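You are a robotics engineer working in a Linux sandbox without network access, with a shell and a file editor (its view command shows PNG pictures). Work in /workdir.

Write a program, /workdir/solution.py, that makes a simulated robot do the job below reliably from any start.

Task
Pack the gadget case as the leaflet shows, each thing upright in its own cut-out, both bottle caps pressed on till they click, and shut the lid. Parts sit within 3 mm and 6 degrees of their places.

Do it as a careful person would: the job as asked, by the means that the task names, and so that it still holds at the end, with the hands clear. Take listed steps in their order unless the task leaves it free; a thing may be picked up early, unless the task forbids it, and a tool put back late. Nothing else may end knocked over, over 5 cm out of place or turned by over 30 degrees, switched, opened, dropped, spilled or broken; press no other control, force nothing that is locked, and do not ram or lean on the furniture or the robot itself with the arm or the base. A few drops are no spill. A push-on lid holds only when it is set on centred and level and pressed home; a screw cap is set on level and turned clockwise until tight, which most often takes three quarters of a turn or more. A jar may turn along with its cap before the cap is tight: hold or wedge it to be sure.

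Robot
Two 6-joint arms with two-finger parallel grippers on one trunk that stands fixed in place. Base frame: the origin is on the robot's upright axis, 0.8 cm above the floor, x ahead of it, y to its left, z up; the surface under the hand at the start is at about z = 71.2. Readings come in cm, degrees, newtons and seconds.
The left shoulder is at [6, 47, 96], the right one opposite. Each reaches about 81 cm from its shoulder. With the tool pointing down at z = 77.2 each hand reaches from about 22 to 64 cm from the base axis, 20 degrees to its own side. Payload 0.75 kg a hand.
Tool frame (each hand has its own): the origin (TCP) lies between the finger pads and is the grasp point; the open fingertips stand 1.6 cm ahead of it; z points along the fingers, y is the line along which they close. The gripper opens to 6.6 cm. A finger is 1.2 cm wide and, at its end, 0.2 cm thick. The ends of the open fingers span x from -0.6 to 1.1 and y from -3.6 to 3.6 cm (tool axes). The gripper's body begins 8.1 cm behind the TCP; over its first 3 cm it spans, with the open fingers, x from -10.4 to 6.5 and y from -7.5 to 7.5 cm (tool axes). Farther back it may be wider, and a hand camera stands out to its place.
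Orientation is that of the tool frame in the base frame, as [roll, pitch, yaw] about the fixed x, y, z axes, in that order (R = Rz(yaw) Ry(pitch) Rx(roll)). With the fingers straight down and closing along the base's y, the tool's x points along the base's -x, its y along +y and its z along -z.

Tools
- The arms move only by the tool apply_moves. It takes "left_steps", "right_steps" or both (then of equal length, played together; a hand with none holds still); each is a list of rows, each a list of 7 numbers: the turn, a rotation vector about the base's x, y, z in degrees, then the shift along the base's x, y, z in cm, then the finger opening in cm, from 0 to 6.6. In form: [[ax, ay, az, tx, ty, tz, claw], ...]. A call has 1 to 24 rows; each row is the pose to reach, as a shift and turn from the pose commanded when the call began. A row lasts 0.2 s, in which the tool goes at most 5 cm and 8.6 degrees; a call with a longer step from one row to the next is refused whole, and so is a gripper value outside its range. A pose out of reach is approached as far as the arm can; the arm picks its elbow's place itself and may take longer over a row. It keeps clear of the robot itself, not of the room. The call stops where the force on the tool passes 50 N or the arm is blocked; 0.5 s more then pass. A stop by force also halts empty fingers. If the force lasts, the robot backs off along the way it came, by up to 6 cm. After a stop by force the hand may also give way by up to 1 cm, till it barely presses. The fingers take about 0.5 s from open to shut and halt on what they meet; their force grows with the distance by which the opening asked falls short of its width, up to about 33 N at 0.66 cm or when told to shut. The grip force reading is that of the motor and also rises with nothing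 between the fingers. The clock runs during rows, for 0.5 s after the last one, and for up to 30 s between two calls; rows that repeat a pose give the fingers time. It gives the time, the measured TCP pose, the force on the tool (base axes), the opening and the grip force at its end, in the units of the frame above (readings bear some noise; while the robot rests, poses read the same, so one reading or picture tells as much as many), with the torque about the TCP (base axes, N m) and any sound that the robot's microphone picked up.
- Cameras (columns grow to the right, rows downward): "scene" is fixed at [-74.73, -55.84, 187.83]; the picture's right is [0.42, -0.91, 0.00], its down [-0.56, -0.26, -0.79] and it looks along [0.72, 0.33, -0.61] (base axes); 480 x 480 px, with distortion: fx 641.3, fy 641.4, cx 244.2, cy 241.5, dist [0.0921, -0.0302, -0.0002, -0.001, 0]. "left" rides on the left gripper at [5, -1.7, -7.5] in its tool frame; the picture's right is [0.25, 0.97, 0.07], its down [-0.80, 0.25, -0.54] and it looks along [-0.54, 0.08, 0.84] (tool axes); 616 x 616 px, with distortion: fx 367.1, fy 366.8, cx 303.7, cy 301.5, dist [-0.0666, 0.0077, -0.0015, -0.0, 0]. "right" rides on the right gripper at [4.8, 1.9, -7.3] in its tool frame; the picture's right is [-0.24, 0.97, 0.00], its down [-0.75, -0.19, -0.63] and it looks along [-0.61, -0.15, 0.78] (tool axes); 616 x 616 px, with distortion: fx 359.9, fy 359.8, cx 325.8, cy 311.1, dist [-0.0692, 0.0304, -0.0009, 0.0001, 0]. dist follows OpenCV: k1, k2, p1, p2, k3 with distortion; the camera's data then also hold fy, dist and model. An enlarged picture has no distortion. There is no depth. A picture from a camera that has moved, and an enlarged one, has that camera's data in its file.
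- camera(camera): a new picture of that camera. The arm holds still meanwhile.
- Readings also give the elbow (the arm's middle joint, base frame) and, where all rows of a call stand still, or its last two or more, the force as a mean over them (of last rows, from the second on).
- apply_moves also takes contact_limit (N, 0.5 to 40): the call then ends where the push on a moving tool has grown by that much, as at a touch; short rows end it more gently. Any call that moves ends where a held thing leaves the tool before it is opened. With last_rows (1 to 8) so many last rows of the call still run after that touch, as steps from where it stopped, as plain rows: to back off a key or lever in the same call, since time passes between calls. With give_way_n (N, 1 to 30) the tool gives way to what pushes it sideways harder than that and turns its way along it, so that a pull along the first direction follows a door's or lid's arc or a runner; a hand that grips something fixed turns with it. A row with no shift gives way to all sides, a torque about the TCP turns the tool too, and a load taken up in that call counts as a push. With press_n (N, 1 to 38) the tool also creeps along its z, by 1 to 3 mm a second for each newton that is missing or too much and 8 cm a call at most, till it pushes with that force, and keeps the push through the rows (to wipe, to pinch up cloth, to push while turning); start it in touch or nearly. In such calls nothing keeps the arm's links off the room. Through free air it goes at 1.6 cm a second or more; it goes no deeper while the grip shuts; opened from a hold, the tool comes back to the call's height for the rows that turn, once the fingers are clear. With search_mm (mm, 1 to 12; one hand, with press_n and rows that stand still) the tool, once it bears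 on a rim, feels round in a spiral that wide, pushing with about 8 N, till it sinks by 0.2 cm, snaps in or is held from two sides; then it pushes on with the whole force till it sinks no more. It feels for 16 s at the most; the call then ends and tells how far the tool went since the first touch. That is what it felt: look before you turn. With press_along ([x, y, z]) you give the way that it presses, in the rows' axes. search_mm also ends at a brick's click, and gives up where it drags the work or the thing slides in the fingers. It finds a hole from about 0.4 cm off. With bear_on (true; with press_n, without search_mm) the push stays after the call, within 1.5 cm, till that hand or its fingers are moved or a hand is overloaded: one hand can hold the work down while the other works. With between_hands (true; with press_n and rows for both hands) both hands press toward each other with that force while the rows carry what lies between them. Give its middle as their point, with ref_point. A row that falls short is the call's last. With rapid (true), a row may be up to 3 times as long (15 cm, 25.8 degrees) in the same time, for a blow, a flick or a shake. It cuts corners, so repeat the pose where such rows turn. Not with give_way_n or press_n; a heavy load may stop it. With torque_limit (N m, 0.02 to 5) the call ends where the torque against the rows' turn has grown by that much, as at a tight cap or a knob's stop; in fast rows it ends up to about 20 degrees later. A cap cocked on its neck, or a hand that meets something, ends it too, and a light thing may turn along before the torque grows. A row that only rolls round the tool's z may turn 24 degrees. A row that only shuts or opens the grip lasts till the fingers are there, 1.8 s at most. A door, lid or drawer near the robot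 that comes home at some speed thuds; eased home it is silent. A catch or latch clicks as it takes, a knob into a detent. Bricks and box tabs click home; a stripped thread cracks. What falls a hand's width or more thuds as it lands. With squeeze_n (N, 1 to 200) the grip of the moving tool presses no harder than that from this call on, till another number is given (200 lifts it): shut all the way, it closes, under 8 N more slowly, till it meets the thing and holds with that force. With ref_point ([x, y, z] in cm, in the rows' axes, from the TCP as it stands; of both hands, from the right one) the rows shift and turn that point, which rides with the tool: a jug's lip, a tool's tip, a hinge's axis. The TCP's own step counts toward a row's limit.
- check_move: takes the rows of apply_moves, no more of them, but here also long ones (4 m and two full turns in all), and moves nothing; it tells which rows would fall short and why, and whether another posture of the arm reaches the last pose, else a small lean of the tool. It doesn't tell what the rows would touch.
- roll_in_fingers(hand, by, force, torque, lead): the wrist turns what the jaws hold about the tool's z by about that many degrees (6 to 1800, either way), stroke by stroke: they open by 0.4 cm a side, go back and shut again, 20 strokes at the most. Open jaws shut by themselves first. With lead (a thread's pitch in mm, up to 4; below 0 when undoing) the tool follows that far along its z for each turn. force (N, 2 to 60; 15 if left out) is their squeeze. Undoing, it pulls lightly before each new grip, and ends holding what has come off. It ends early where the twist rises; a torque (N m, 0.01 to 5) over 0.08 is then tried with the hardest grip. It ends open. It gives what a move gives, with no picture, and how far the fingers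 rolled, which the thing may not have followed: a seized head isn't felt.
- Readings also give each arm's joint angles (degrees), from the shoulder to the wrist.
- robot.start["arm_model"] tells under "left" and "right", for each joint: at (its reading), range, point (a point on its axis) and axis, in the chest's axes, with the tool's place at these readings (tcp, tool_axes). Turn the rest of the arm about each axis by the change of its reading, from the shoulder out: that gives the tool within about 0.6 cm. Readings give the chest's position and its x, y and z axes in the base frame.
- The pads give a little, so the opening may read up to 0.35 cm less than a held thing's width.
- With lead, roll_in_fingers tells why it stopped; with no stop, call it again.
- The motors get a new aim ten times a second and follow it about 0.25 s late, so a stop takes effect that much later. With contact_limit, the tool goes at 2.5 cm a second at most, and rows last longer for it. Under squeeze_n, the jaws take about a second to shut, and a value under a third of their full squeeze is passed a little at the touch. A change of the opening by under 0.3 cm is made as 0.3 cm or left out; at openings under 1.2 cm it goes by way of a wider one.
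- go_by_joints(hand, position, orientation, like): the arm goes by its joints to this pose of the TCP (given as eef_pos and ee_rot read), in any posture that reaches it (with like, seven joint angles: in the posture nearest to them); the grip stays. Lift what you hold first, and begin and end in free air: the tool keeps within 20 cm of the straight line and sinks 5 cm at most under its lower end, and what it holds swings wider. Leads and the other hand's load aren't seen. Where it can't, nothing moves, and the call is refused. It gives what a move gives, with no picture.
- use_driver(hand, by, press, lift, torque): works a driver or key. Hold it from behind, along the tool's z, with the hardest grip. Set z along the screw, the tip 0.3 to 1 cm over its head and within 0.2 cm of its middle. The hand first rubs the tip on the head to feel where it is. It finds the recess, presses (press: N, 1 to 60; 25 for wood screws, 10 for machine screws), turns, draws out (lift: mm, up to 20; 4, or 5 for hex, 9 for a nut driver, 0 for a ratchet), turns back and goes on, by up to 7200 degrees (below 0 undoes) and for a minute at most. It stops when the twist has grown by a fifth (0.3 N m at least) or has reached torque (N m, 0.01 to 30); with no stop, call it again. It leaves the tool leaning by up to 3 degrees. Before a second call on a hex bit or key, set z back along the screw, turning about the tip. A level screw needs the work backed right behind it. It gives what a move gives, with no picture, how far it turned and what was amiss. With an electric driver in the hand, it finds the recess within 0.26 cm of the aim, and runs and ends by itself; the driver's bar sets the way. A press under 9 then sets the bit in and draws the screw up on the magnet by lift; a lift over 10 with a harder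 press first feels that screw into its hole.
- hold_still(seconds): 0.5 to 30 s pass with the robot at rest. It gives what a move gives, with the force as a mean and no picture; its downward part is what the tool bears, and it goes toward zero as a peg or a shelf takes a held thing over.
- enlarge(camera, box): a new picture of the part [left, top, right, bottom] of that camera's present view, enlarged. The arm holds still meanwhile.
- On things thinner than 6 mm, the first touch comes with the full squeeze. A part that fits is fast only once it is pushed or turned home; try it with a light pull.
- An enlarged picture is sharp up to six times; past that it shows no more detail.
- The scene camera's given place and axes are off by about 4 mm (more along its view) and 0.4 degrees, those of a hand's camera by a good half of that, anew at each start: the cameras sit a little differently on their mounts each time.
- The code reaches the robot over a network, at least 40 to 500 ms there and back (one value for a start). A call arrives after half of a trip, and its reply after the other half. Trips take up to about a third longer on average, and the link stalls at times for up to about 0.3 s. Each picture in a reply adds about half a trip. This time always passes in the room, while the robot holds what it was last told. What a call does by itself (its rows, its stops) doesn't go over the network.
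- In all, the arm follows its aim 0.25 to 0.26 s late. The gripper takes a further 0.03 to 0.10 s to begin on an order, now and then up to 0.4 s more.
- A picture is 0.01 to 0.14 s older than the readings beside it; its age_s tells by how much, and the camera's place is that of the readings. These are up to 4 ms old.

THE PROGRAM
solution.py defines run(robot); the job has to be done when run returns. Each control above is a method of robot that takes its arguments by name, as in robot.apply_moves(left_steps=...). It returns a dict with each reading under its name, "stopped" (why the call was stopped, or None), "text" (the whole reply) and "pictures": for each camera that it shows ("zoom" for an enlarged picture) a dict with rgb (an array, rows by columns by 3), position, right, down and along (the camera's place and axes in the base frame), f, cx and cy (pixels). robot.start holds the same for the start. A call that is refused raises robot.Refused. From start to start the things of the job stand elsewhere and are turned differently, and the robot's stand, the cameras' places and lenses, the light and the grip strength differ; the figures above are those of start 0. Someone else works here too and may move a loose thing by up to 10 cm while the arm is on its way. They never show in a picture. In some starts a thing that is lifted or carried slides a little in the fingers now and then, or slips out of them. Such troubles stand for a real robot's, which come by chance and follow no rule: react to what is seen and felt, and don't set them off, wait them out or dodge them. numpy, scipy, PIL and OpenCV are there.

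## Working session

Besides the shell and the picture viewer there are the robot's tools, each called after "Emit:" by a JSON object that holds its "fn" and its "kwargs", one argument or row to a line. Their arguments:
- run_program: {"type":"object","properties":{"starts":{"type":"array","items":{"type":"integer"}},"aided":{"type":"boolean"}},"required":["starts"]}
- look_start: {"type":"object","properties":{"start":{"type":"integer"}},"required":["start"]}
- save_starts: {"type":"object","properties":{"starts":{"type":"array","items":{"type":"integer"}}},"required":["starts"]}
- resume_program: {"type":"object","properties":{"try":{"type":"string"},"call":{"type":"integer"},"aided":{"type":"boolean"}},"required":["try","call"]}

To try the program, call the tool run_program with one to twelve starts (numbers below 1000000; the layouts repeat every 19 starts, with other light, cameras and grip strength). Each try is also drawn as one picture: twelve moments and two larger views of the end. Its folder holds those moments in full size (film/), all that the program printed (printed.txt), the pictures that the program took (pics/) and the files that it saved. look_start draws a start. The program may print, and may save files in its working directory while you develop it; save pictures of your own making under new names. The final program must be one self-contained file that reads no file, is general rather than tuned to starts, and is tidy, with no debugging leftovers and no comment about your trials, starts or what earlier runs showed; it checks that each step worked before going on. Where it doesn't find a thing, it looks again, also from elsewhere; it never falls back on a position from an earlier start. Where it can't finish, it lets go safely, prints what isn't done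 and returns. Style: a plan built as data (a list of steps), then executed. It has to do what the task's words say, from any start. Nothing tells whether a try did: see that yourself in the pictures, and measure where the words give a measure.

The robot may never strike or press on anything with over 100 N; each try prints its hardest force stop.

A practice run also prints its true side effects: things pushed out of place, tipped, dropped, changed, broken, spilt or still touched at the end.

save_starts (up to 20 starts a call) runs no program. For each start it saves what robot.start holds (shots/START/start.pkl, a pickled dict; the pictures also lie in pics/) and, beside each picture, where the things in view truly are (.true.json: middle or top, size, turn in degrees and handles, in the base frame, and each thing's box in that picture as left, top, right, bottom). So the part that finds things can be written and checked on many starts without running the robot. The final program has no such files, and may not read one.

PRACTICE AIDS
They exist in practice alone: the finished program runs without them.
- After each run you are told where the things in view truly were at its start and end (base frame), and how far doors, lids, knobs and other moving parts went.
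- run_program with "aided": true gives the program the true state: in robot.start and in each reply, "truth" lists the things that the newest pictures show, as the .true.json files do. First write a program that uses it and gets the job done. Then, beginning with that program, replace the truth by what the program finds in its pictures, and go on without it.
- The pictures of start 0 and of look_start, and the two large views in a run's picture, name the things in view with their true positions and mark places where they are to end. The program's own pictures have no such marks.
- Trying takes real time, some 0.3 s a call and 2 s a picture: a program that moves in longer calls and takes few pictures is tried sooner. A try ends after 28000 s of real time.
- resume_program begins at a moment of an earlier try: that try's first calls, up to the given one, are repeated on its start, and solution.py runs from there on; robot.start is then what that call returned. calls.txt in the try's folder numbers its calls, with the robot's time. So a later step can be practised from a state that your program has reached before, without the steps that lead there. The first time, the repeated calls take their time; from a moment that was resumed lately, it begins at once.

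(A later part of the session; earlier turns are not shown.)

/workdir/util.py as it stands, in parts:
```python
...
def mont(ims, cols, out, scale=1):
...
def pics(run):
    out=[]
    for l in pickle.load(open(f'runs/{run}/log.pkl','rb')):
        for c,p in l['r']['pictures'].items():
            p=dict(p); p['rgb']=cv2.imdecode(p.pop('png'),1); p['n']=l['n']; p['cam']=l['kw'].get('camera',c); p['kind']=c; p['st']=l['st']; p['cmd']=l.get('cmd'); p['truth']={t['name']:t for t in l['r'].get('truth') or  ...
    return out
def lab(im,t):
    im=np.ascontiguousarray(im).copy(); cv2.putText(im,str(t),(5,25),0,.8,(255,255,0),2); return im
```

```bash
cd /workdir && cat lib0.py && cat util.py
```

```text
import numpy as np, pickle, time, cv2
from scipy.spatial.transform import Rotation as Rot
DOWN=np.diag([-1.,1,-1])
def Rz(a): return Rot.from_euler('z',a,degrees=True).as_matrix()
def Ry(a): return Rot.from_euler('y',a,degrees=True).as_matrix()
def Rx(a): return Rot.from_euler('x',a,degrees=True).as_matrix()
def ori(yaw,tilt=0): return Rz(yaw)@Ry(-tilt)@DOWN
class B:
    def __init__(s,robot):
        s.r=robot; s.st=dict(robot.start); s.log=[]; s.n=0; s.truth={}
        s.claw={'left':6.6,'right':6.6}; s.cams=dict(robot.start['pictures'])
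        s.rec('start',{},robot.start)
        s.cmd={h:s.pose(h) for h in ('left','right')}
        s.mount={}
        for h in ('left','right'):
            if h in s.cams:
                c=s.cams[h]; p,R=s.pose(h); s.mount[h]=(R.T@(c['position']-p),R.T@np.array([c['right'],c['down'],c['along']]).T)
    def rec(s,name,kw,r):
        d={k:v for k,v in r.items() if k!='pictures'}
        d['pictures']={c:{k:v for k,v in p.items() if k!='rgb'} for c,p in r.get('pictures',{}).items()}
        for t in r.get('truth') or []: s.truth[t['name']]=t
        if 'left_eef_pos' in r: s.st=d
        s.log.append(dict(n=s.n,call=name,kw=kw,r=d,st=s.st,cmd=dict(getattr(s,'cmd',{}))))
    def call(s,name,**kw):
        s.n+=1
        r=getattr(s.r,name)(**kw); s.rec(name,kw,r); return r
    def save(s): pickle.dump(s.log,open('log.pkl','wb'))
    def pose(s,h): return np.array(s.st[h+'_eef_pos'],float),Rot.from_euler('xyz',s.st[h+'_ee_rot'],degrees=True).as_matrix()
    def go(s,h,p,R=None,claw=None,step=3.5,hold=0,**kw):
        p0,R0=s.cmd[h]
        R=R0 if R is None else R
        if claw is not None: s.claw[h]=claw
        d=np.array(p,float)-p0; w=Rot.from_matrix(R@R0.T).as_rotvec(degrees=True)
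        n=max(1,int(np.ceil(max(np.linalg.norm(d)/step,np.linalg.norm(w)/8))))
        k=int(np.ceil(n/(24-hold))); m=int(np.ceil(n/k))
        for j in range(k):
            rows=[[*(w/k*i/m),*(d/k*i/m),s.claw[h]] for i in list(range(1,m+1))+[m]*hold]
            r=s.call('apply_moves',**{h+'_steps':np.array(rows).tolist()},**kw)
            if r['stopped']: print('STOP',r['stopped'])
        s.cmd[h]=(np.array(p,float),R); return r
    def cam(s,c):
        k=dict(s.cams[c])
        if c!='scene':
            p,R=s.pose(c); k['position']=p+R@s.mount[c][0]; k['right'],k['down'],k['along']=(R@s.mount[c][1]).T
        return k
    def proj(s,c,P):
        k=s.cam(c); R=np.array([k['right'],k['down'],k['along']])
        X=(np.atleast_2d(P)-k['position'])@R.T
        K=np.array([[k['f'],0,k['cx']],[0,k['fy'],k['cy']],[0,0,1]])
        return cv2.projectPoints(X,np.zeros(3),np.zeros(3),K,np.array(k['dist'],float))[0][:,0],X[:,2]
    def zoom(s,c,P,rad):
        uv,z=s.proj(c,np.array(P,float)); W=480 if c=='scene' else 616
        h=min(W/2,max(W/12,rad/z[0]*s.cams[c]['f'])); u,v=np.clip(uv[0],h,W-h)
        return s.call('enlarge',camera=c,box=[int(u-h),int(v-h),int(u-h)+int(2*h),int(v-h)+int(2*h)])
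    def look(s,h,target,yaw,tilt,dist,off=(0,-0.3)):
        R=ori(yaw,tilt); t,Rc=s.mount[h]; d=R@Rc@np.array([off[0],off[1],1]); d/=np.linalg.norm(d)
        return s.go(h,np.array(target)-d*dist-R@t,R,hold=1)
L1=np.hypot(30,5.955); A1=np.degrees(np.arctan2(5.955,30)); L2=30.; L3=19.974
SH={'left':np.array([6.,47,96]),'right':np.array([6.,-47,96])}; SG={'left':-1,'right':1}
def fk(h,q):
    s=SG[h]; R=Rz(s*q[0]); p=SH[h]+R@Ry(q[1]+A1)@[0,0,L1]
    R=R@Ry(q[1]+q[2]); p=p+R@[0,0,L2]
    R=R@Rz(s*q[3])@Ry(q[4])@Rz(s*q[5])
    return p+R@[0,0,L3],R
def ik(h,p,R):
    s=SG[h]; w=np.array(p)-R[:,2]*L3-SH[h]; d=np.linalg.norm(w)
    if d>L1+L2-0.15: return None
    az=np.degrees(np.arctan2(w[1],w[0])); el=np.degrees(np.arctan2(np.hypot(*w[:2]),w[2]))
    a=el-np.degrees(np.arccos((L1**2+d*d-L2**2)/(2*L1*d))); b=el+np.degrees(np.arccos((L2**2+d*d-L1**2)/(2*L2*d)))
    e=Rot.from_matrix((Rz(az)@Ry(b)).T@R).as_euler('ZYZ',degrees=True)
    return np.array([s*az,a-A1,b-a+A1,s*e[0],e[1],s*e[2]])
def goq(b,h,q,claw=None,hold=0,sp=1.,**kw):
    q0=ik(h,*b.cmd[h]); q=np.array(q,float)
    if claw is not None: b.claw[h]=claw
    n=1
    while True:
        P=[fk(h,q0+(q-q0)*i/n) for i in range(n+1)]
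        if all(np.linalg.norm(P[i+1][0]-P[i][0])<4*sp and np.degrees(Rot.from_matrix(P[i+1][1]@P[i][1].T).magnitude())<8.3*sp for i in range(n)): break
        n+=1
    P=P[1:]+[P[-1]]*hold
    for k in range(0,len(P),24):
        p0,R0=b.cmd[h]
        rows=[[*Rot.from_matrix(R@R0.T).as_rotvec(degrees=True),*(p-p0),b.claw[h]] for p,R in P[k:k+24]]
        b.cmd[h]=P[k:k+24][-1]
        r=b.call('apply_moves',**{h+'_steps':np.array(rows).tolist()},**kw)
        if r['stopped'] or 'out of reach' in r['text']: print('STOP',b.n,r['stopped'],[l for l in r['text'].split('\n') if 'reach' in l])
    return r
def gop(b,h,p,R,**kw): return goq(b,h,ik(h,p,R),**kw)
_rec=B.rec
def rec(s,name,kw,r):
    _rec(s,name,kw,r)
    for c,p in r.get('pictures',{}).items(): s.log[-1]['r']['pictures'][c]['png']=cv2.imencode('.png',p['rgb'])[1]
B.rec=rec
def lookq(b,h,target,yaw,tilt,dist,flip=False,off=(0,-0.3),**kw):
    for extra in (0,5,10,15,20,25):
        R=ori(yaw,tilt+extra)
        if flip: R=R@Rz(180)
        t,Rc=b.mount[h]; d=R@Rc@np.array([off[0],off[1],1]); d/=np.linalg.norm(d)
        q=ik(h,np.array(target)-d*dist-R@t,R)
        if not(q is None or abs(q[5])>172 or q[1]>69 or q[4]>124 or q[2]<24): goq(b,h,q,hold=2,**kw); return True
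    print('skip',h,yaw,tilt,flip); return False
def survey(robot,zoom):
    b=B(robot)
    for h in SH:
        p,R=np.array([24.,-SG[h]*45,102]),ori(0)
        b.call('go_by_joints',hand=h,position=p.tolist(),orientation=[180,0,180]); b.cmd[h]=(p,R)
    b.call('camera',camera='scene'); b.zoom('scene',[47,0,76],32)
    for h in SH:
        s=SG[h]
        for dx,dy,y,t,d,f in [(-2,0,0,0,32,0),(-2,-3*s,0,20,20,0),(-1,0,45*s,20,24,0),(-2,-3*s,90*s,10,27,0),(-7,-3*s,0,28,30,1),(-2,0,0,5,30,0)]:
            c=b.truth['gadget case']; C=np.array(c['centre']); yaw=c['yaw']+90
            if lookq(b,h,C+Rz(yaw)@[dx,dy,0],yaw+y,t,d,f): b.call('camera',camera=h)
        if zoom:
            for y in (0,45*s,90*s):
                if lookq(b,h,C+Rz(yaw)@[11,0,9],yaw+y,35,42): b.call('camera',camera=h)
        mine=lambda:[t for n,t in b.truth.items() if n!='gadget case' and (Rz(-yaw)@(t['centre']-C))[1]*s<0]
        M=np.array([t['centre'] for t in mine()]); M=(M.min(0)+M.max(0))/2
        for k,(y,t,d) in enumerate([(0,-5,34),(60,0,32),(-60,0,32)]+[(0,40,36)]*zoom):
            if lookq(b,h,M,y,t,d):
                b.call('camera',camera=h)
                if zoom:
                    for t in mine(): b.zoom(h,t['centre'],max(t['size'])/2+2.5); b.log[-1]['r']['pictures']['zoom']['of']=t['name']
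                if k==0:
                    for cl in (4,2): goq(b,h,ik(h,*b.cmd[h]),claw=cl,hold=4); b.call('camera',camera=h)
                    b.claw[h]=6.6
        gop(b,h,[24.,-s*45,102],ori(0))
    b.save()
import numpy as np, cv2, json, glob, pickle
from PIL import Image
def mont(ims, cols, out, scale=1):
    ims=[np.array(Image.open(i).convert('RGB')) if isinstance(i,str) else i for i in ims]
    ims=[np.dstack([i]*3) if i.ndim==2 else i for i in ims]
    if scale!=1: ims=[cv2.resize(i,None,fx=scale,fy=scale,interpolation=cv2.INTER_CUBIC if scale>1 else cv2.INTER_AREA) for i in ims]
    h=max(i.shape[0] for i in ims); w=max(i.shape[1] for i in ims)
    rows=(len(ims)+cols-1)//cols
    M=np.zeros((rows*h,cols*w,3),np.uint8)
    for k,i in enumerate(ims): M[k//cols*h:k//cols*h+i.shape[0],k%cols*w:k%cols*w+i.shape[1]]=i
    Image.fromarray(M).save(out)
def plot(panels,out,cols=3,W=420,H=280):
    ims=[]
    C=[(200,0,0),(0,120,0),(0,0,220),(200,120,0),(150,0,150),(0,150,150),(0,0,0)]
    for title,series in panels:
        im=np.full((H,W,3),255,np.uint8)
        X=np.concatenate([s[0] for s in series]);Y=np.concatenate([s[1] for s in series])
        x0,x1,y0,y1=np.nanmin(X),np.nanmax(X)+1e-9,np.nanmin(Y),np.nanmax(Y)+1e-9
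        f=lambda x,y:np.c_[45+(np.array(x)-x0)/(x1-x0)*(W-55),H-20-(np.array(y)-y0)/(y1-y0)*(H-40)].astype(np.int32)
        for t in np.linspace(0,1,5):
            a=f([x0],[y0+t*(y1-y0)])[0]; cv2.line(im,tuple(a),(W-10,a[1]),(220,)*3); cv2.putText(im,'%.3g'%(y0+t*(y1-y0)),(0,a[1]+4),0,.35,(0,0,0))
            a=f([x0+t*(x1-x0)],[y0])[0]; cv2.line(im,tuple(a),(a[0],20),(220,)*3); cv2.putText(im,'%.3g'%(x0+t*(x1-x0)),(a[0]-22,H-5),0,.35,(0,0,0))
        for k,s in enumerate(series):
            P=f(s[0],s[1])
            if len(s)<3: cv2.polylines(im,[P],False,C[k%7])
            for p in P: cv2.circle(im,tuple(p),1,C[k%7],-1)
        cv2.putText(im,title,(50,13),0,.45,(0,0,0)); ims.append(im)
    mont(ims,cols,out)
def pics(run):
    out=[]
    for l in pickle.load(open(f'runs/{run}/log.pkl','rb')):
        for c,p in l['r']['pictures'].items():
            p=dict(p); p['rgb']=cv2.imdecode(p.pop('png'),1); p['n']=l['n']; p['cam']=l['kw'].get('camera',c); p['kind']=c; p['st']=l['st']; p['cmd']=l.get('cmd'); p['truth']={t['name']:t for t in l['r'].get('truth') or []}; out.append(p)
    return out
def lab(im,t):
    im=np.ascontiguousarray(im).copy(); cv2.putText(im,str(t),(5,25),0,.8,(255,255,0),2); return im
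```

```bash
cd /workdir && cat geo.py cal_case.py kin_fit.py
```

```text
import numpy as np, cv2
from scipy.spatial.transform import Rotation as Rot
def pose(p=(0,0,0),R=None):
    T=np.eye(4); T[:3,3]=p
    if R is not None: T[:3,:3]=R
    return T
def Rz(a): return Rot.from_euler('z',a,degrees=True).as_matrix()
def Ry(a): return Rot.from_euler('y',a,degrees=True).as_matrix()
def tf(T,P): return P@T[:3,:3].T+T[:3,3]
inv=np.linalg.inv
def twist(x): return pose(x[:3],cv2.Rodrigues(np.array(x[3:],float))[0])
def untwist(T): return np.r_[T[:3,3],Rot.from_matrix(T[:3,:3]).as_rotvec()]
def campose(p): 
    R=np.array([p['right'],p['down'],p['along']]).T
    return pose(p['position'],Rot.from_matrix(R).as_matrix())
def proj(p,X):
    z=np.maximum(X[...,2],.5); x=X[...,0]/z;y=X[...,1]/z
    k1,k2,p1,p2,_=p.get('dist',np.zeros(5)); r=np.minimum(x*x+y*y,2.5); g=1+k1*r+k2*r*r
    return np.stack([p['f']*(x*g+2*p1*x*y+p2*(r+2*x*x))+p['cx'],p.get('fy',p['f'])*(y*g+p1*(r+2*y*y)+2*p2*x*y)+p['cy']],-1)
def rect(p,T,z,xr,yr,res,s=1):
    xs=np.arange(xr[1],xr[0],-1/res);ys=np.arange(yr[1],yr[0],-1/res)
    X,Y=np.meshgrid(xs,ys,indexing='ij');uv=proj(p,tf(T,np.stack([X,Y,X*0+z],-1)*s)).astype(np.float32)
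    im=cv2.remap(p['rgb'],uv[...,0],uv[...,1],cv2.INTER_CUBIC); im=(255*(im/255.)**.6).astype(np.uint8)
    for x in range(int(xr[0]),int(xr[1])+1):
        cv2.putText(im,str(x),(0,int((xr[1]-x)*res)+4),0,.4,(255,0,0))
        for y in range(int(yr[0]),int(yr[1])+1):
            cv2.circle(im,(int((yr[1]-y)*res),int((xr[1]-x)*res)),1,(255,0,0) if x%5==0 or y%5==0 else (0,255,0),-1); cv2.putText(im,str(y),(int((yr[1]-y)*res)-8,12),0,.4,(255,0,0))
    return im
def loop(lx,ly,r=0,step=.3):
    """closed outline: points and outward normals"""
    P=[];N=[]
    for k,(sx,sy) in enumerate([(1,1),(-1,1),(-1,-1),(1,-1)]):
        c=np.array([sx*(lx/2-r),sy*(ly/2-r)])
        m=0 if r==0 else (8 if 2*r>=min(lx,ly)-1e-6 else 3)
        for a in (np.arange(m)+.5)/max(m,1)*np.pi/2+k*np.pi/2:
            n=np.array([np.cos(a),np.sin(a)]);P.append(c+r*n);N.append(n)
        a=(k+1)*np.pi/2;n=np.round([np.cos(a),np.sin(a)]);L=(lx if k%2==0 else ly)-2*r
        m=int(round(L)/step) if L>1e-6 else 0
        for t in (np.arange(m)+1)/(m+1): P.append(c+r*n+np.array([-n[1],n[0]])*L*t);N.append(n)
    return np.array(P),np.array(N)
def sample(im,uv):
    uv=uv.astype(np.float32); sh=uv.shape[:-1]; u=uv.reshape(len(uv),-1,2)
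    return cv2.remap(im,u[...,0],u[...,1],cv2.INTER_LINEAR,borderMode=cv2.BORDER_REPLICATE).reshape(sh+im.shape[2:])
def boxhit(o,P,lo,hi):
    d=P-o; d=np.where(abs(d)<1e-9,1e-9,d); a=(np.array(lo)-o)/d;b=(np.array(hi)-o)/d
    t0=np.minimum(a,b).max(1);t1=np.maximum(a,b).min(1); L=np.linalg.norm(d,axis=1)
    return (np.minimum(t1,1)-np.maximum(t0,0))*L>.06
def toolpose(st,h): return pose(st[h+'_eef_pos'],Rot.from_euler('xyz',st[h+'_ee_rot'],degrees=True).as_matrix())
def fingermask(p):
    m=np.zeros(p['rgb'].shape[:2],np.uint8)
    if p['cam']=='scene': return m
    h=p['cam'];T=inv(campose(p))@toolpose(p['st'],h);w=p['st'][h+'_grip_width']/2
    for s in(1,-1):
        V=np.array([[x,s*(w+y),z] for z,x0,x1,t in [(1.8,-.6,1.2,.4),(-2,-1.6,2.7,1.6),(-5,-2.2,3.6,2.6),(-8,-2.2,1,3)] for x in (x0,x1) for y in(-.15,t)])
        X=tf(T,V);X[:,2]=np.maximum(X[:,2],1)
        cv2.fillConvexPoly(m,cv2.convexHull(proj(p,X).astype(np.int32)),1)
    return m
from util import *
from geo import *
import sys
np.set_printoptions(precision=3,suppress=True,linewidth=170)
G=dict(zf=.35,z1=1.3,z2=2.8,x1=-4.2,x2=5.2,cl=.1,clr=.1,y0=8.95,y1=2.95,y2=-2.35,y3=-8.45,y4=9.8,y5=4.9,y6=0.05,y7=-4.95,y8=-10.05,d0=.85,d1=1.15,zd=4.6,wall=.3,rc=.9,zr=4.9,zri=4.9,zb=.1,ch=.2,chz=.2,L=19.2,W=26.8,bias=0.)
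H=[(8.4,4.2),(5.8,3.6),(4.2,2.8),(8.4,5.2),(3,0),(1.9,0),(3.2,3.2),(2.7,0),(2.2,3.6)]
def model(g):
    P=[];N=[];K=[];I=[]
    def add(p,n,z,k,i=-1): P.append(np.c_[p,np.full(len(p),z)]);N.append(np.c_[n,np.zeros(len(p))]);K.extend([k]*len(p));I.extend([i]*len(p))
    holes=[]
    for i,(a,b) in enumerate(H):
        c=np.array([g['x1' if i<4 else 'x2'],g[f'y{i}']]);z=g['z1' if i<4 else 'z2'];cl=g['cl' if b else 'clr']
        for k,e,zz in [(0,cl,g['zf']),(1,cl,z),(2,cl+g['ch'],z+g['chz'])]:
            p,n=loop(a,b or a,0 if b else a/2);add(p+n*e+c,n,zz,k,i)
        holes.append((c,a/2+cl,b/2+cl if b else 0,z))
    p,n=loop(g['L'],g['W'],g['rc'],.5);add(p,n,g['zr'],3);add(p,n,g['zb'],4);add(p-n*g['wall'],n,g['zri'],5)
    y=np.arange(-12,12.1,.5)
    for x in (g['d0'],g['d1']): add(np.c_[y*0+x,y],np.c_[y*0+1,y*0],g['zd'],6)
    return np.concatenate(P),np.concatenate(N),np.array(K),np.array(I),holes
def inhole(h,Q,m=0):
    d=Q[:,:2]-h[0]
    return (abs(d[:,0])<h[1]-m)&(abs(d[:,1])<h[2]-m) if h[2] else np.hypot(*d.T)<h[1]-m
def visible(g,p,T,s):
    P,N,K,I,holes=model(g);o=inv(T)[:3,3]/s;ok=np.ones(len(P),bool);sg=np.zeros(len(P))
    at=lambda z:o+(P-o)*((z-o[2])/(P[:,2]-o[2]))[:,None]
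    for i,h in enumerate(holes):
        ok&=~((I==i)&(K==0))|inhole(h,at(h[3]),.1)
        sg[(I==i)&(K==0)]=-1;sg[(I==i)&(K==1)&inhole(h,at(g['zf']),.05)]=-1
        ok&=~((I==i)&(K==1)&inhole(h,at(g['zf']),-.15)&(sg==0))
    face=((o-P)*N).sum(1)
    ok&=~((K==4)&(face<1));sg[K==4]=1;sg[(K==3)&(face<0)]=1; ok&=~((K==3)&(P[:,0]>9)&(abs(P[:,1])<12))
    ok&=~((K==2)&(face>-0.1*np.linalg.norm(o-P,axis=1)))
    for lo,hi in [((-9.6,-13.4,0),(-9.3,13.4,5)),((9.3,-13.4,0),(9.6,13.4,5)),((-9.6,-13.4,0),(9.6,-13.1,5)),((-9.6,13.1,0),(9.6,13.4,5)),((g['d0'],-13,0),(g['d1'],13,g['zd']))]:
        ok&=~(boxhit(o,P,np.array(lo)-.1,np.array(hi)+.1)&(K<3))
    X=tf(T,P*s);uv=proj(p,X);W=p['rgb'].shape[0]
    ok&=(X[:,2]>2)&(uv>4).all(1)&(uv<W-5).all(1)
    if 'mask' not in p: p['mask']=fingermask(p);p['g']=cv2.GaussianBlur(p['rgb'].astype(np.float32).mean(2),(0,0),.7)
    ok&=sample(p['mask'],uv)==0
    t=proj(p,tf(T,(P+.01*np.cross([0,0,1],N))*s))-uv;t/=np.linalg.norm(t,axis=1)[:,None]+1e-12
    n=np.c_[-t[:,1],t[:,0]]
    return ok,uv,n,sg,P*s,K
def jac(p,T,P):
    u=proj(p,tf(T,P));return np.stack([(proj(p,tf(T@twist(e*1e-4),P))-u)/1e-4 for e in np.eye(6)],-1)
def measure(p,uv,n,sg,R):
    d=np.arange(-R-3,R+3.1,.5);t=np.c_[-n[:,1],n[:,0]]
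    V=np.mean([sample(p['g'],uv[:,None]+d[None,:,None]*n[:,None]+k*t[:,None]) for k in (-3,-1.5,0,1.5,3)],0)
    D=np.gradient(V,axis=1)*2;D=np.where(sg[:,None]==0,abs(D),D*sg[:,None])
    pk=(D>np.roll(D,1,1))&(D>=np.roll(D,-1,1))&(abs(d)<=R)&(D>.9)
    S=np.where(pk,D*np.exp(-.5*(d/(R*.6))**2),0);j=S.argmax(1).clip(1,len(d)-2);i=np.arange(len(j))
    a,b,c=D[i,j-1],D[i,j],D[i,j+1]
    return d[j]+.25*(a-c)/np.minimum(a-2*b+c,-1e-6),np.where(S.max(1)>0,b*b/(b*b+4),0)
def search(g,p,T,s,sig):
    ok,uv,n,sg,P,K=visible(g,p,T,s);ok&=(sg!=0);P=P[ok][::2];n=(n*sg[:,None])[ok][::2]
    im=np.log(cv2.resize(p['g'],None,fx=.25,fy=.25,interpolation=cv2.INTER_AREA)+15);gx=cv2.Sobel(im,5,1,0)/8;gy=cv2.Sobel(im,5,0,1)/8;m=np.hypot(gx,gy)+1e-6
    E=[np.minimum(m/.2,1)*np.clip((gx*np.cos(a)+gy*np.sin(a))/m,0,1)**12 for a in np.arange(16)*np.pi/8]
    b=np.round(np.arctan2(n[:,1],n[:,0])/np.pi*8).astype(int)%16;rng=np.random.default_rng(0)
    piv=pose([0,0,9. if p['cam']!='scene' else T[2,3]]);X=tf(inv(piv)@T,P);x=rng.normal(size=(3000,6))*sig
    for bl in (4,3,3,2,2,1.5,1.5,1,1,1,.7,.7):
        B=np.array([cv2.GaussianBlur(e,(0,0),bl)*bl for e in E])
        u=np.round(proj(p,np.einsum('kij,nj->kni',Rot.from_rotvec(x[:,3:]).as_matrix(),X)+x[:,None,:3]+piv[:3,3])/4-.375).astype(int).clip(0,len(im)-1)
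        sc=B[b,u[...,1],u[...,0]].mean(1)-.002*((x/sig)**2).sum(1);top=x[np.argsort(-sc)[:40]]
        x=np.r_[top,top[rng.integers(0,20,700)]+rng.multivariate_normal(np.zeros(6),np.cov(top.T)*.5,700)]
    return piv@twist(top[0])@inv(piv)@T,sc.max()
def overlay(g,p):
    ok,uv,n,sg,P,K=visible(g,p,p['T'],p['s']);im=(255*(p['rgb']/255.)**.6).astype(np.uint8).copy()
    for u,k in zip(uv[ok],sg[ok]): cv2.circle(im,tuple((u*16).astype(int)),12,(255,0,0) if k else (0,255,0),-1,cv2.LINE_AA,4)
    return im
def bundle(g,PS,free,R,its):
  for it in range(its):
    A=np.eye(len(free))*20;b=np.zeros(len(free));keep=[]
    P0=model(g)[0];dP=[(model({**g,k:g[k]+1e-4})[0]-P0) for k in free]
    for p in PS:
        T=p['T'];ok,uv,n,sg,P,K=visible(g,p,T,p['s']);uv,n,sg,P,K=uv[ok],n[ok],sg[ok],P[ok],K[ok]
        r,w=measure(p,uv,n,sg,R);r=r-sg*g['bias'];r=np.where(w>0,r,0);w=w/(1+(r/(R/4))**2)**2*np.where(K>=2,.25,1)*np.where(sg==0,.5,1)
        J=np.einsum('ni,nij->nj',n,jac(p,T,P));F=np.array([sg if k=='bias' else ((proj(p,tf(T,P+d[ok]*p['s']))-uv)*n).sum(1)/1e-4 for k,d in zip(free,dP)]).reshape(len(free),len(P)).T
        Hh=inv(J.T*w@J+np.diag([1,1,1,100,100,100]));C=J.T*w@F;e=J.T*w@r
        A+=F.T*w@F-C.T@Hh@C;b+=F.T*w@r-C.T@Hh@e;keep.append((Hh,C,e));p['rms']=np.sqrt((w*r*r).sum()/w.sum());p['cov']=Hh;p['res']=(r,w,K,sg)
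    x=np.linalg.solve(A,b)
    for k,v in zip(free,x): g[k]+=v
    for p,(Hh,C,e) in zip(PS,keep): p['T']=p['T']@twist(Hh@(e-C@x))
if __name__=='__main__':
    PS=[p for p in pics('006_start1') if 6<=p['n']<=69]
    for p in PS:
        t=p['truth']['gadget case'];p['s']=.9633;p['W']=pose([*t['centre'][:2],71.33],Rz(t['yaw']+90))
        p['T'],sc=search(G,p,inv(campose(p))@p['W'],p['s'],np.array([.5,.5,.5,.05,.05,.05]) if p['cam']!='scene' else np.array([.7,.7,.7,.005,.005,.005]))
    g=dict(G);free=[k for k in G if k not in('L','W','zf','bias')]
    bundle(g,PS,[],8,4);bundle(g,PS,[k for k in free if k[:2]!='ch'],6,5);bundle(g,PS,free,3.5,8);bundle(g,PS,free+['bias'],2.5,8)
    print({k:round(float(v),3) for k,v in g.items()})
    for p in PS:
        if p['cam']!='scene':
            E=p['W']@inv(p['T'])@inv(campose(p));tp=toolpose(p['st'],p['cam'])[:3,3]
            print(p['n'],p['cam'][0],'%.2f'%p['rms'],(tf(E,tp)-tp).round(2),np.degrees(untwist(E)[3:]).round(1))
    pickle.dump((g,PS),open('tmp/cal1.pkl','wb'))
    mont([overlay(g,p)[::-1,::-1][150:] for p in PS if p['n'] in (12,33,26,42)],2,'tmp/a.png',1.1)
from cal_case import *
import lib0
from lib0 import SH,SG,L1,L2,L3,A1
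def chain(h,q):
    s=SG[h];O=[];A=[]
    R=Rz(s*q[0]);O+=[SH[h],SH[h]];A+=[s*R[:,2],R[:,1]];p=SH[h]+R@Ry(q[1]+A1)@[0,0,L1];O.append(p);A.append(R[:,1])
    R=R@Ry(q[1]+q[2]);p=p+R@[0,0,L2];O+=[p,p,p];A.append(s*R[:,2]);R=R@Rz(s*q[3]);A.append(R[:,1]);R=R@Ry(q[4]);A.append(s*R[:,2]);R=R@Rz(s*q[5])
    return pose(p+R[:,2]*L3,R),np.array(O),np.array(A)
def feats(p):
    h=p['cam'];Tt=toolpose(p['st'],h);q=lib0.ik(h,Tt[:3,3],Tt[:3,:3]);qc=lib0.ik(h,*p['cmd'][h]);T,O,A=chain(h,q);t=T[:3,3];R=T[:3,:3]
    J=np.c_[np.cross(A,t-O),A].T
    masses=[(.8,(O[1]+O[2]*2)/3,1),(.75,(O[2]+O[3])/2,2),(.85,tf(T,np.array([-1.5,0,-11.])),5)]
    tau=np.array([sum(m*9.81*np.cross(c-O[j],[0,0,-1])@A[j]/100 for m,c,k in masses if j<=k) for j in range(6)])
    c=campose(p)[:3,3];d=np.radians(1);rot=lambda ax,o:np.c_[np.cross(ax,t-o),ax].T;tr=lambda ax:np.c_[ax,0*ax].T
    p['tau']=tau;p['q']=q;p['qc']=qc
    U=np.array([O[2]-O[1],O[3]-O[2]])/30
    return dict(off=J*d*[.5,1,1,2,2,2],sag=(J*tau*d*[0,.2,.3,2,2,5])[:,1:],back=(J*np.tanh(tau/[1,.1,.1,.05,.05,.01])*d*.5)[:,3:],
      hyst=J*np.clip((qc-q+[0,1.5,.4,0,0,0])/[.3,1,1,.3,.3,.4],-1,1)*d*.3,
      mt=tr(R.T)*.25,mr=rot(R.T,c)*d*.25,world=np.c_[tr(np.eye(3))*.04,rot(np.array([[0,0,1.]]),p['W'][:3,3])*d*.3],
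      base=np.c_[tr(np.eye(3))*.3,rot(np.eye(3)[:2],O[0])*d*.3],link=tr(U)*.2,
      axes=np.c_[rot(np.array([np.cross(A[3],A[4]),np.cross(A[4],A[5])]),O[3]),rot(U,O[2])]*d*.5,
      hand=rot(R.T,t)*d*2)
def err(p):
    E=p['W']@inv(p['T'])@inv(campose(p));tp=toolpose(p['st'],p['cam'])[:3,3]
    return np.r_[tf(E,tp)-tp,untwist(E)[3:]]
def regress(S,keys,verbose=False):
    F=[feats(p) for p in S];w=np.tile([1/.05]*3+[1/np.radians(.12)]*3,len(S))
    X=np.concatenate([np.concatenate([f[k] for k in keys],1) for f in F])*w[:,None];y=np.concatenate([err(p) for p in S])*w
    x=np.linalg.solve(X.T@X+np.eye(X.shape[1]),X.T@y);r=((y-X@x)/w).reshape(-1,6);r[:,3:]*=57.3
    print(keys,np.sqrt((r**2).mean(0)),'prior %.1f'%(x@x))
    if verbose:
        i=0
        for k in keys: n=F[0][k].shape[1];print('   ',k,x[i:i+n].round(1));i+=n
    return r
if __name__=='__main__':
    g,PS=pickle.load(open('tmp/cal1.pkl','rb'));PS=[p for p in PS if p['n'] not in (44,46,50,65,67)]
    bundle(g,PS,[k for k in g if k!='zf'],3,10);print({k:round(float(v),3) for k,v in g.items()})
    pickle.dump((g,PS),open('tmp/cal2.pkl','wb'))
    for h in SH:
        S=[p for p in PS if p['cam']==h and p['n']>10]
        for k in ([],['sag'],['sag','back'],['sag','hyst'],['sag','base'],['sag','hand']): regress(S,['off','mt','mr','world']+k)
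        print(regress(S,['off','mt','mr','world','sag','back','hyst','base','link','axes','hand'],True).round(2))
```

```bash
cd /workdir && rm -f tmp/*.png && python -c "
from util import *
P=pics('007_start9')
for p in P: print(p['n'],p['cam'],p['kind'],p.get('of',''),p['rgb'].shape[0],end=' | ')
D={p['n']:p for p in P}
mont([lab(cv2.resize(D[n]['rgb'],(616,616)),n) for n in (4,6,25,91)],2,'tmp/a.png',1)
import pprint
for k,t in D[3]['truth'].items(): print(k,{a:b for a,b in t.items() if a not in('name','box')})
"
```

```text
0 scene scene  480 | 0 right right  616 | 0 left left  616 | 3 scene scene  480 | 4 scene zoom  480 | 6 left left  616 | 8 left left  616 | 10 left left  616 | 12 left left  616 | 14 left left  616 | 17 left left  616 | 19 left left  616 | 21 left left  616 | 23 left left  616 | 25 left left  616 | 26 left zoom folding charger 616 | 27 left zoom fast charger 616 | 28 left zoom travel mouse 616 | 29 left zoom cologne bottle 616 | 30 left zoom travel adaptor 616 | 31 left zoom body mist bottle 616 | 32 left zoom earbud case 616 | 33 left zoom cable reel 616 | 34 left zoom mint tin 616 | 36 left left  616 | 38 left left  616 | 40 left left  616 | 41 left zoom folding charger 616 | 42 left zoom fast charger 616 | 43 left zoom travel mouse 616 | 44 left zoom cologne bottle 616 | 45 left zoom travel adaptor 616 | 46 left zoom body mist bottle 616 | 47 left zoom earbud case 616 | 48 left zoom cable reel 616 | 49 left zoom mint tin 616 | 51 left left  616 | 52 left zoom folding charger 616 | 53 left zoom fast charger 616 | 54 left zoom travel mouse 616 | 55 left zoom cologne bottle 616 | 56 left zoom travel adaptor 616 | 57 left zoom body mist bottle 616 | 58 left zoom earbud case 616 | 59 left zoom cable reel 616 | 60 left zoom mint tin 616 | 62 left left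  616 | 63 left zoom folding charger 616 | 64 left zoom fast charger 616 | 65 left zoom travel mouse 616 | 66 left zoom cologne bottle 616 | 67 left zoom travel adaptor 616 | 68 left zoom body mist bottle 616 | 69 left zoom earbud case 616 | 70 left zoom cable reel 616 | 71 left zoom mint tin 616 | 74 right right  616 | 76 right right  616 | 78 right right  616 | 80 right right  616 | 82 right right  616 | 85 right right  616 | 87 right right  616 | 89 right right  616 | 91 right right  616 | 92 right zoom foam insert 616 | 93 right zoom mini battery bank 616 | 94 right zoom lip balm 616 | 95 right zoom mini flashlight 616 | 96 right zoom card reader 616 | 97 right zoom cologne cap 616 | 99 right right  616 | 101 right right  616 | 103 right right  616 | 104 right zoom foam insert 616 | 105 right zoom mini battery bank 616 | 106 right zoom lip balm 616 | 107 right zoom mini flashlight 616 | 108 right zoom card reader 616 | 109 right zoom cologne cap 616 | 111 right right  616 | 112 right zoom foam insert 616 | 113 right zoom mini battery bank 616 | 114 right zoom lip balm 616 | 115 right zoom mini flashlight 616 | 116 right zoom card reader 616 | 117 right zoom cologne cap 616 | 119 right right  616 | 120 right zoom foam insert 616 | 121 right zoom mini battery bank 616 | 122 right zoom lip balm 616 | 123 right zoom mini flashlight 616 | 124 right zoom card reader 616 | 125 right zoom cologne cap 616 | gadget case {'centre': [46.5, 5.9, 75.2], 'size': [26.8, 19.2, 5.0], 'yaw': -77.0, 'tilt': 0, 'foot_top_z': [72.7, 77.7]}
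foam insert {'centre': [63.7, -20.3, 75.1], 'size': [25.8, 9.8, 4.0], 'yaw': 111.0, 'tilt': 0, 'foot_top_z': [73.1, 77.1]}
mini battery bank {'centre': [43.7, -16.7, 74.3], 'size': [4.2, 8.4, 2.4], 'yaw': -75.0, 'tilt': 0, 'foot_top_z': [73.1, 75.5]}
folding charger {'centre': [34.6, 28.7, 74.4], 'size': [3.6, 5.8, 2.6], 'yaw': 109.0, 'tilt': 0, 'foot_top_z': [73.1, 75.7]}
fast charger {'centre': [40.0, 46.1, 74.4], 'size': [2.8, 4.2, 2.6], 'yaw': 48.0, 'tilt': 0, 'foot_top_z': [73.1, 75.7]}
travel mouse {'centre': [51.0, 46.5, 74.5], 'size': [5.2, 8.4, 2.8], 'yaw': -94.0, 'tilt': 0, 'foot_top_z': [73.1, 75.9]}
cologne bottle {'centre': [52.0, 38.7, 76.3], 'size': [3.0, 3.0, 6.5], 'yaw': -27.0, 'tilt': 0, 'foot_top_z': [73.1, 79.6]}
lip balm {'centre': [58.0, -26.0, 76.4], 'size': [1.9, 1.9, 6.6], 'yaw': 142.0, 'tilt': 0, 'foot_top_z': [73.1, 79.7]}
travel adaptor {'centre': [34.3, 45.1, 75.7], 'size': [3.2, 3.2, 5.2], 'yaw': -51.0, 'tilt': 0, 'foot_top_z': [73.1, 78.3]}
mini flashlight {'centre': [53.7, -25.1, 76.5], 'size': [2.7, 2.7, 6.8], 'yaw': -98.0, 'tilt': 0, 'foot_top_z': [73.1, 79.9]}
body mist bottle {'centre': [42.6, 38.7, 76.2], 'size': [3.6, 2.2, 6.2], 'yaw': -169.0, 'tilt': 0, 'foot_top_z': [73.1, 79.3]}
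earbud case {'centre': [54.0, 27.9, 74.3], 'size': [4.4, 5.8, 2.4], 'yaw': 1.0, 'tilt': 0, 'foot_top_z': [73.1, 75.5]}
card reader {'centre': [45.5, -25.0, 74.1], 'size': [2.2, 5.6, 2.0], 'yaw': 70.0, 'tilt': 0, 'foot_top_z': [73.1, 75.1]}
cable reel {'centre': [33.9, 35.0, 74.2], 'size': [4.4, 4.4, 2.2], 'yaw': 149.0, 'tilt': 0, 'foot_top_z': [73.1, 75.3]}
mint tin {'centre': [45.2, 26.3, 74.1], 'size': [3.0, 5.0, 2.0], 'yaw': 107.0, 'tilt': 0, 'foot_top_z': [73.1, 75.1]}
cologne cap {'centre': [50.1, -34.2, 73.9], 'size': [2.2, 2.2, 1.7], 'yaw': -72.0, 'tilt': 0, 'foot_top_z': [73.1, 74.8]}
```

View /workdir/tmp/a.png

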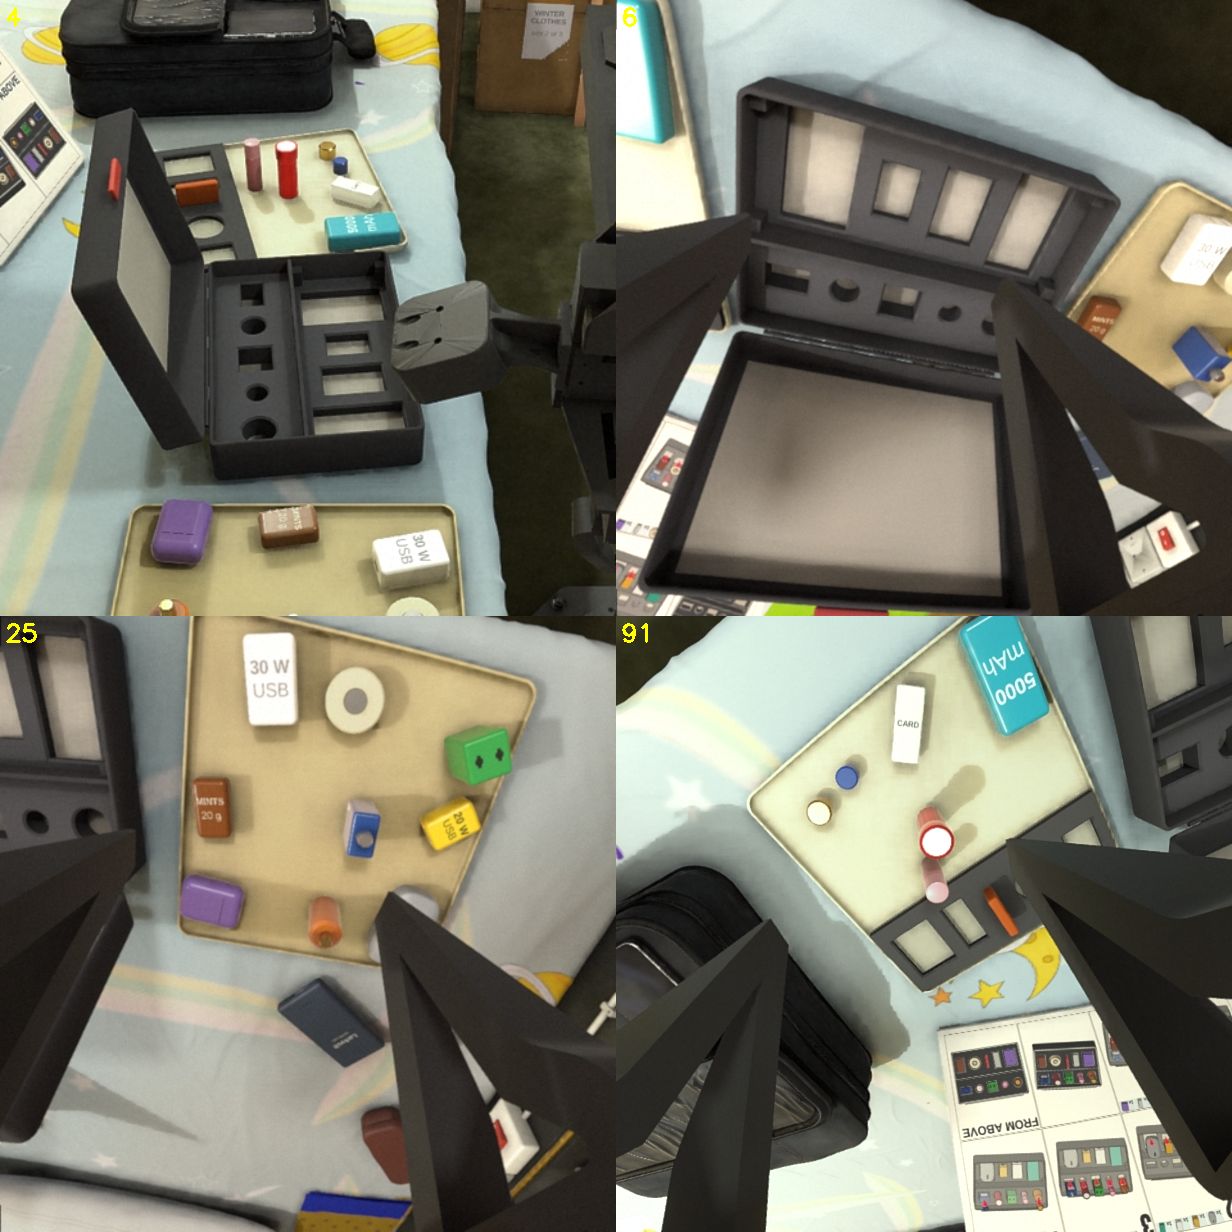

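```bash
cd /workdir
rm -f tmp/*.png && python -c "
from util import *
P=pics('007_start9')
D={p['n']:p for p in P}
mont([lab(cv2.resize(D[n]['rgb'][::-1,::-1][90:-90,90:-90],(300,300),interpolation=cv2.INTER_AREA),n) for n in (63,64,65,66,67,68,69,70,71,121,122,123,124,125,43,47,28,29,31,32)],5,'tmp/a.png',1)
mont([lab(D[n]['rgb'][::-1,::-1],n) for n in (92,104,120,21)],2,'tmp/b.png',1)
"
```

```text
(no output)
```

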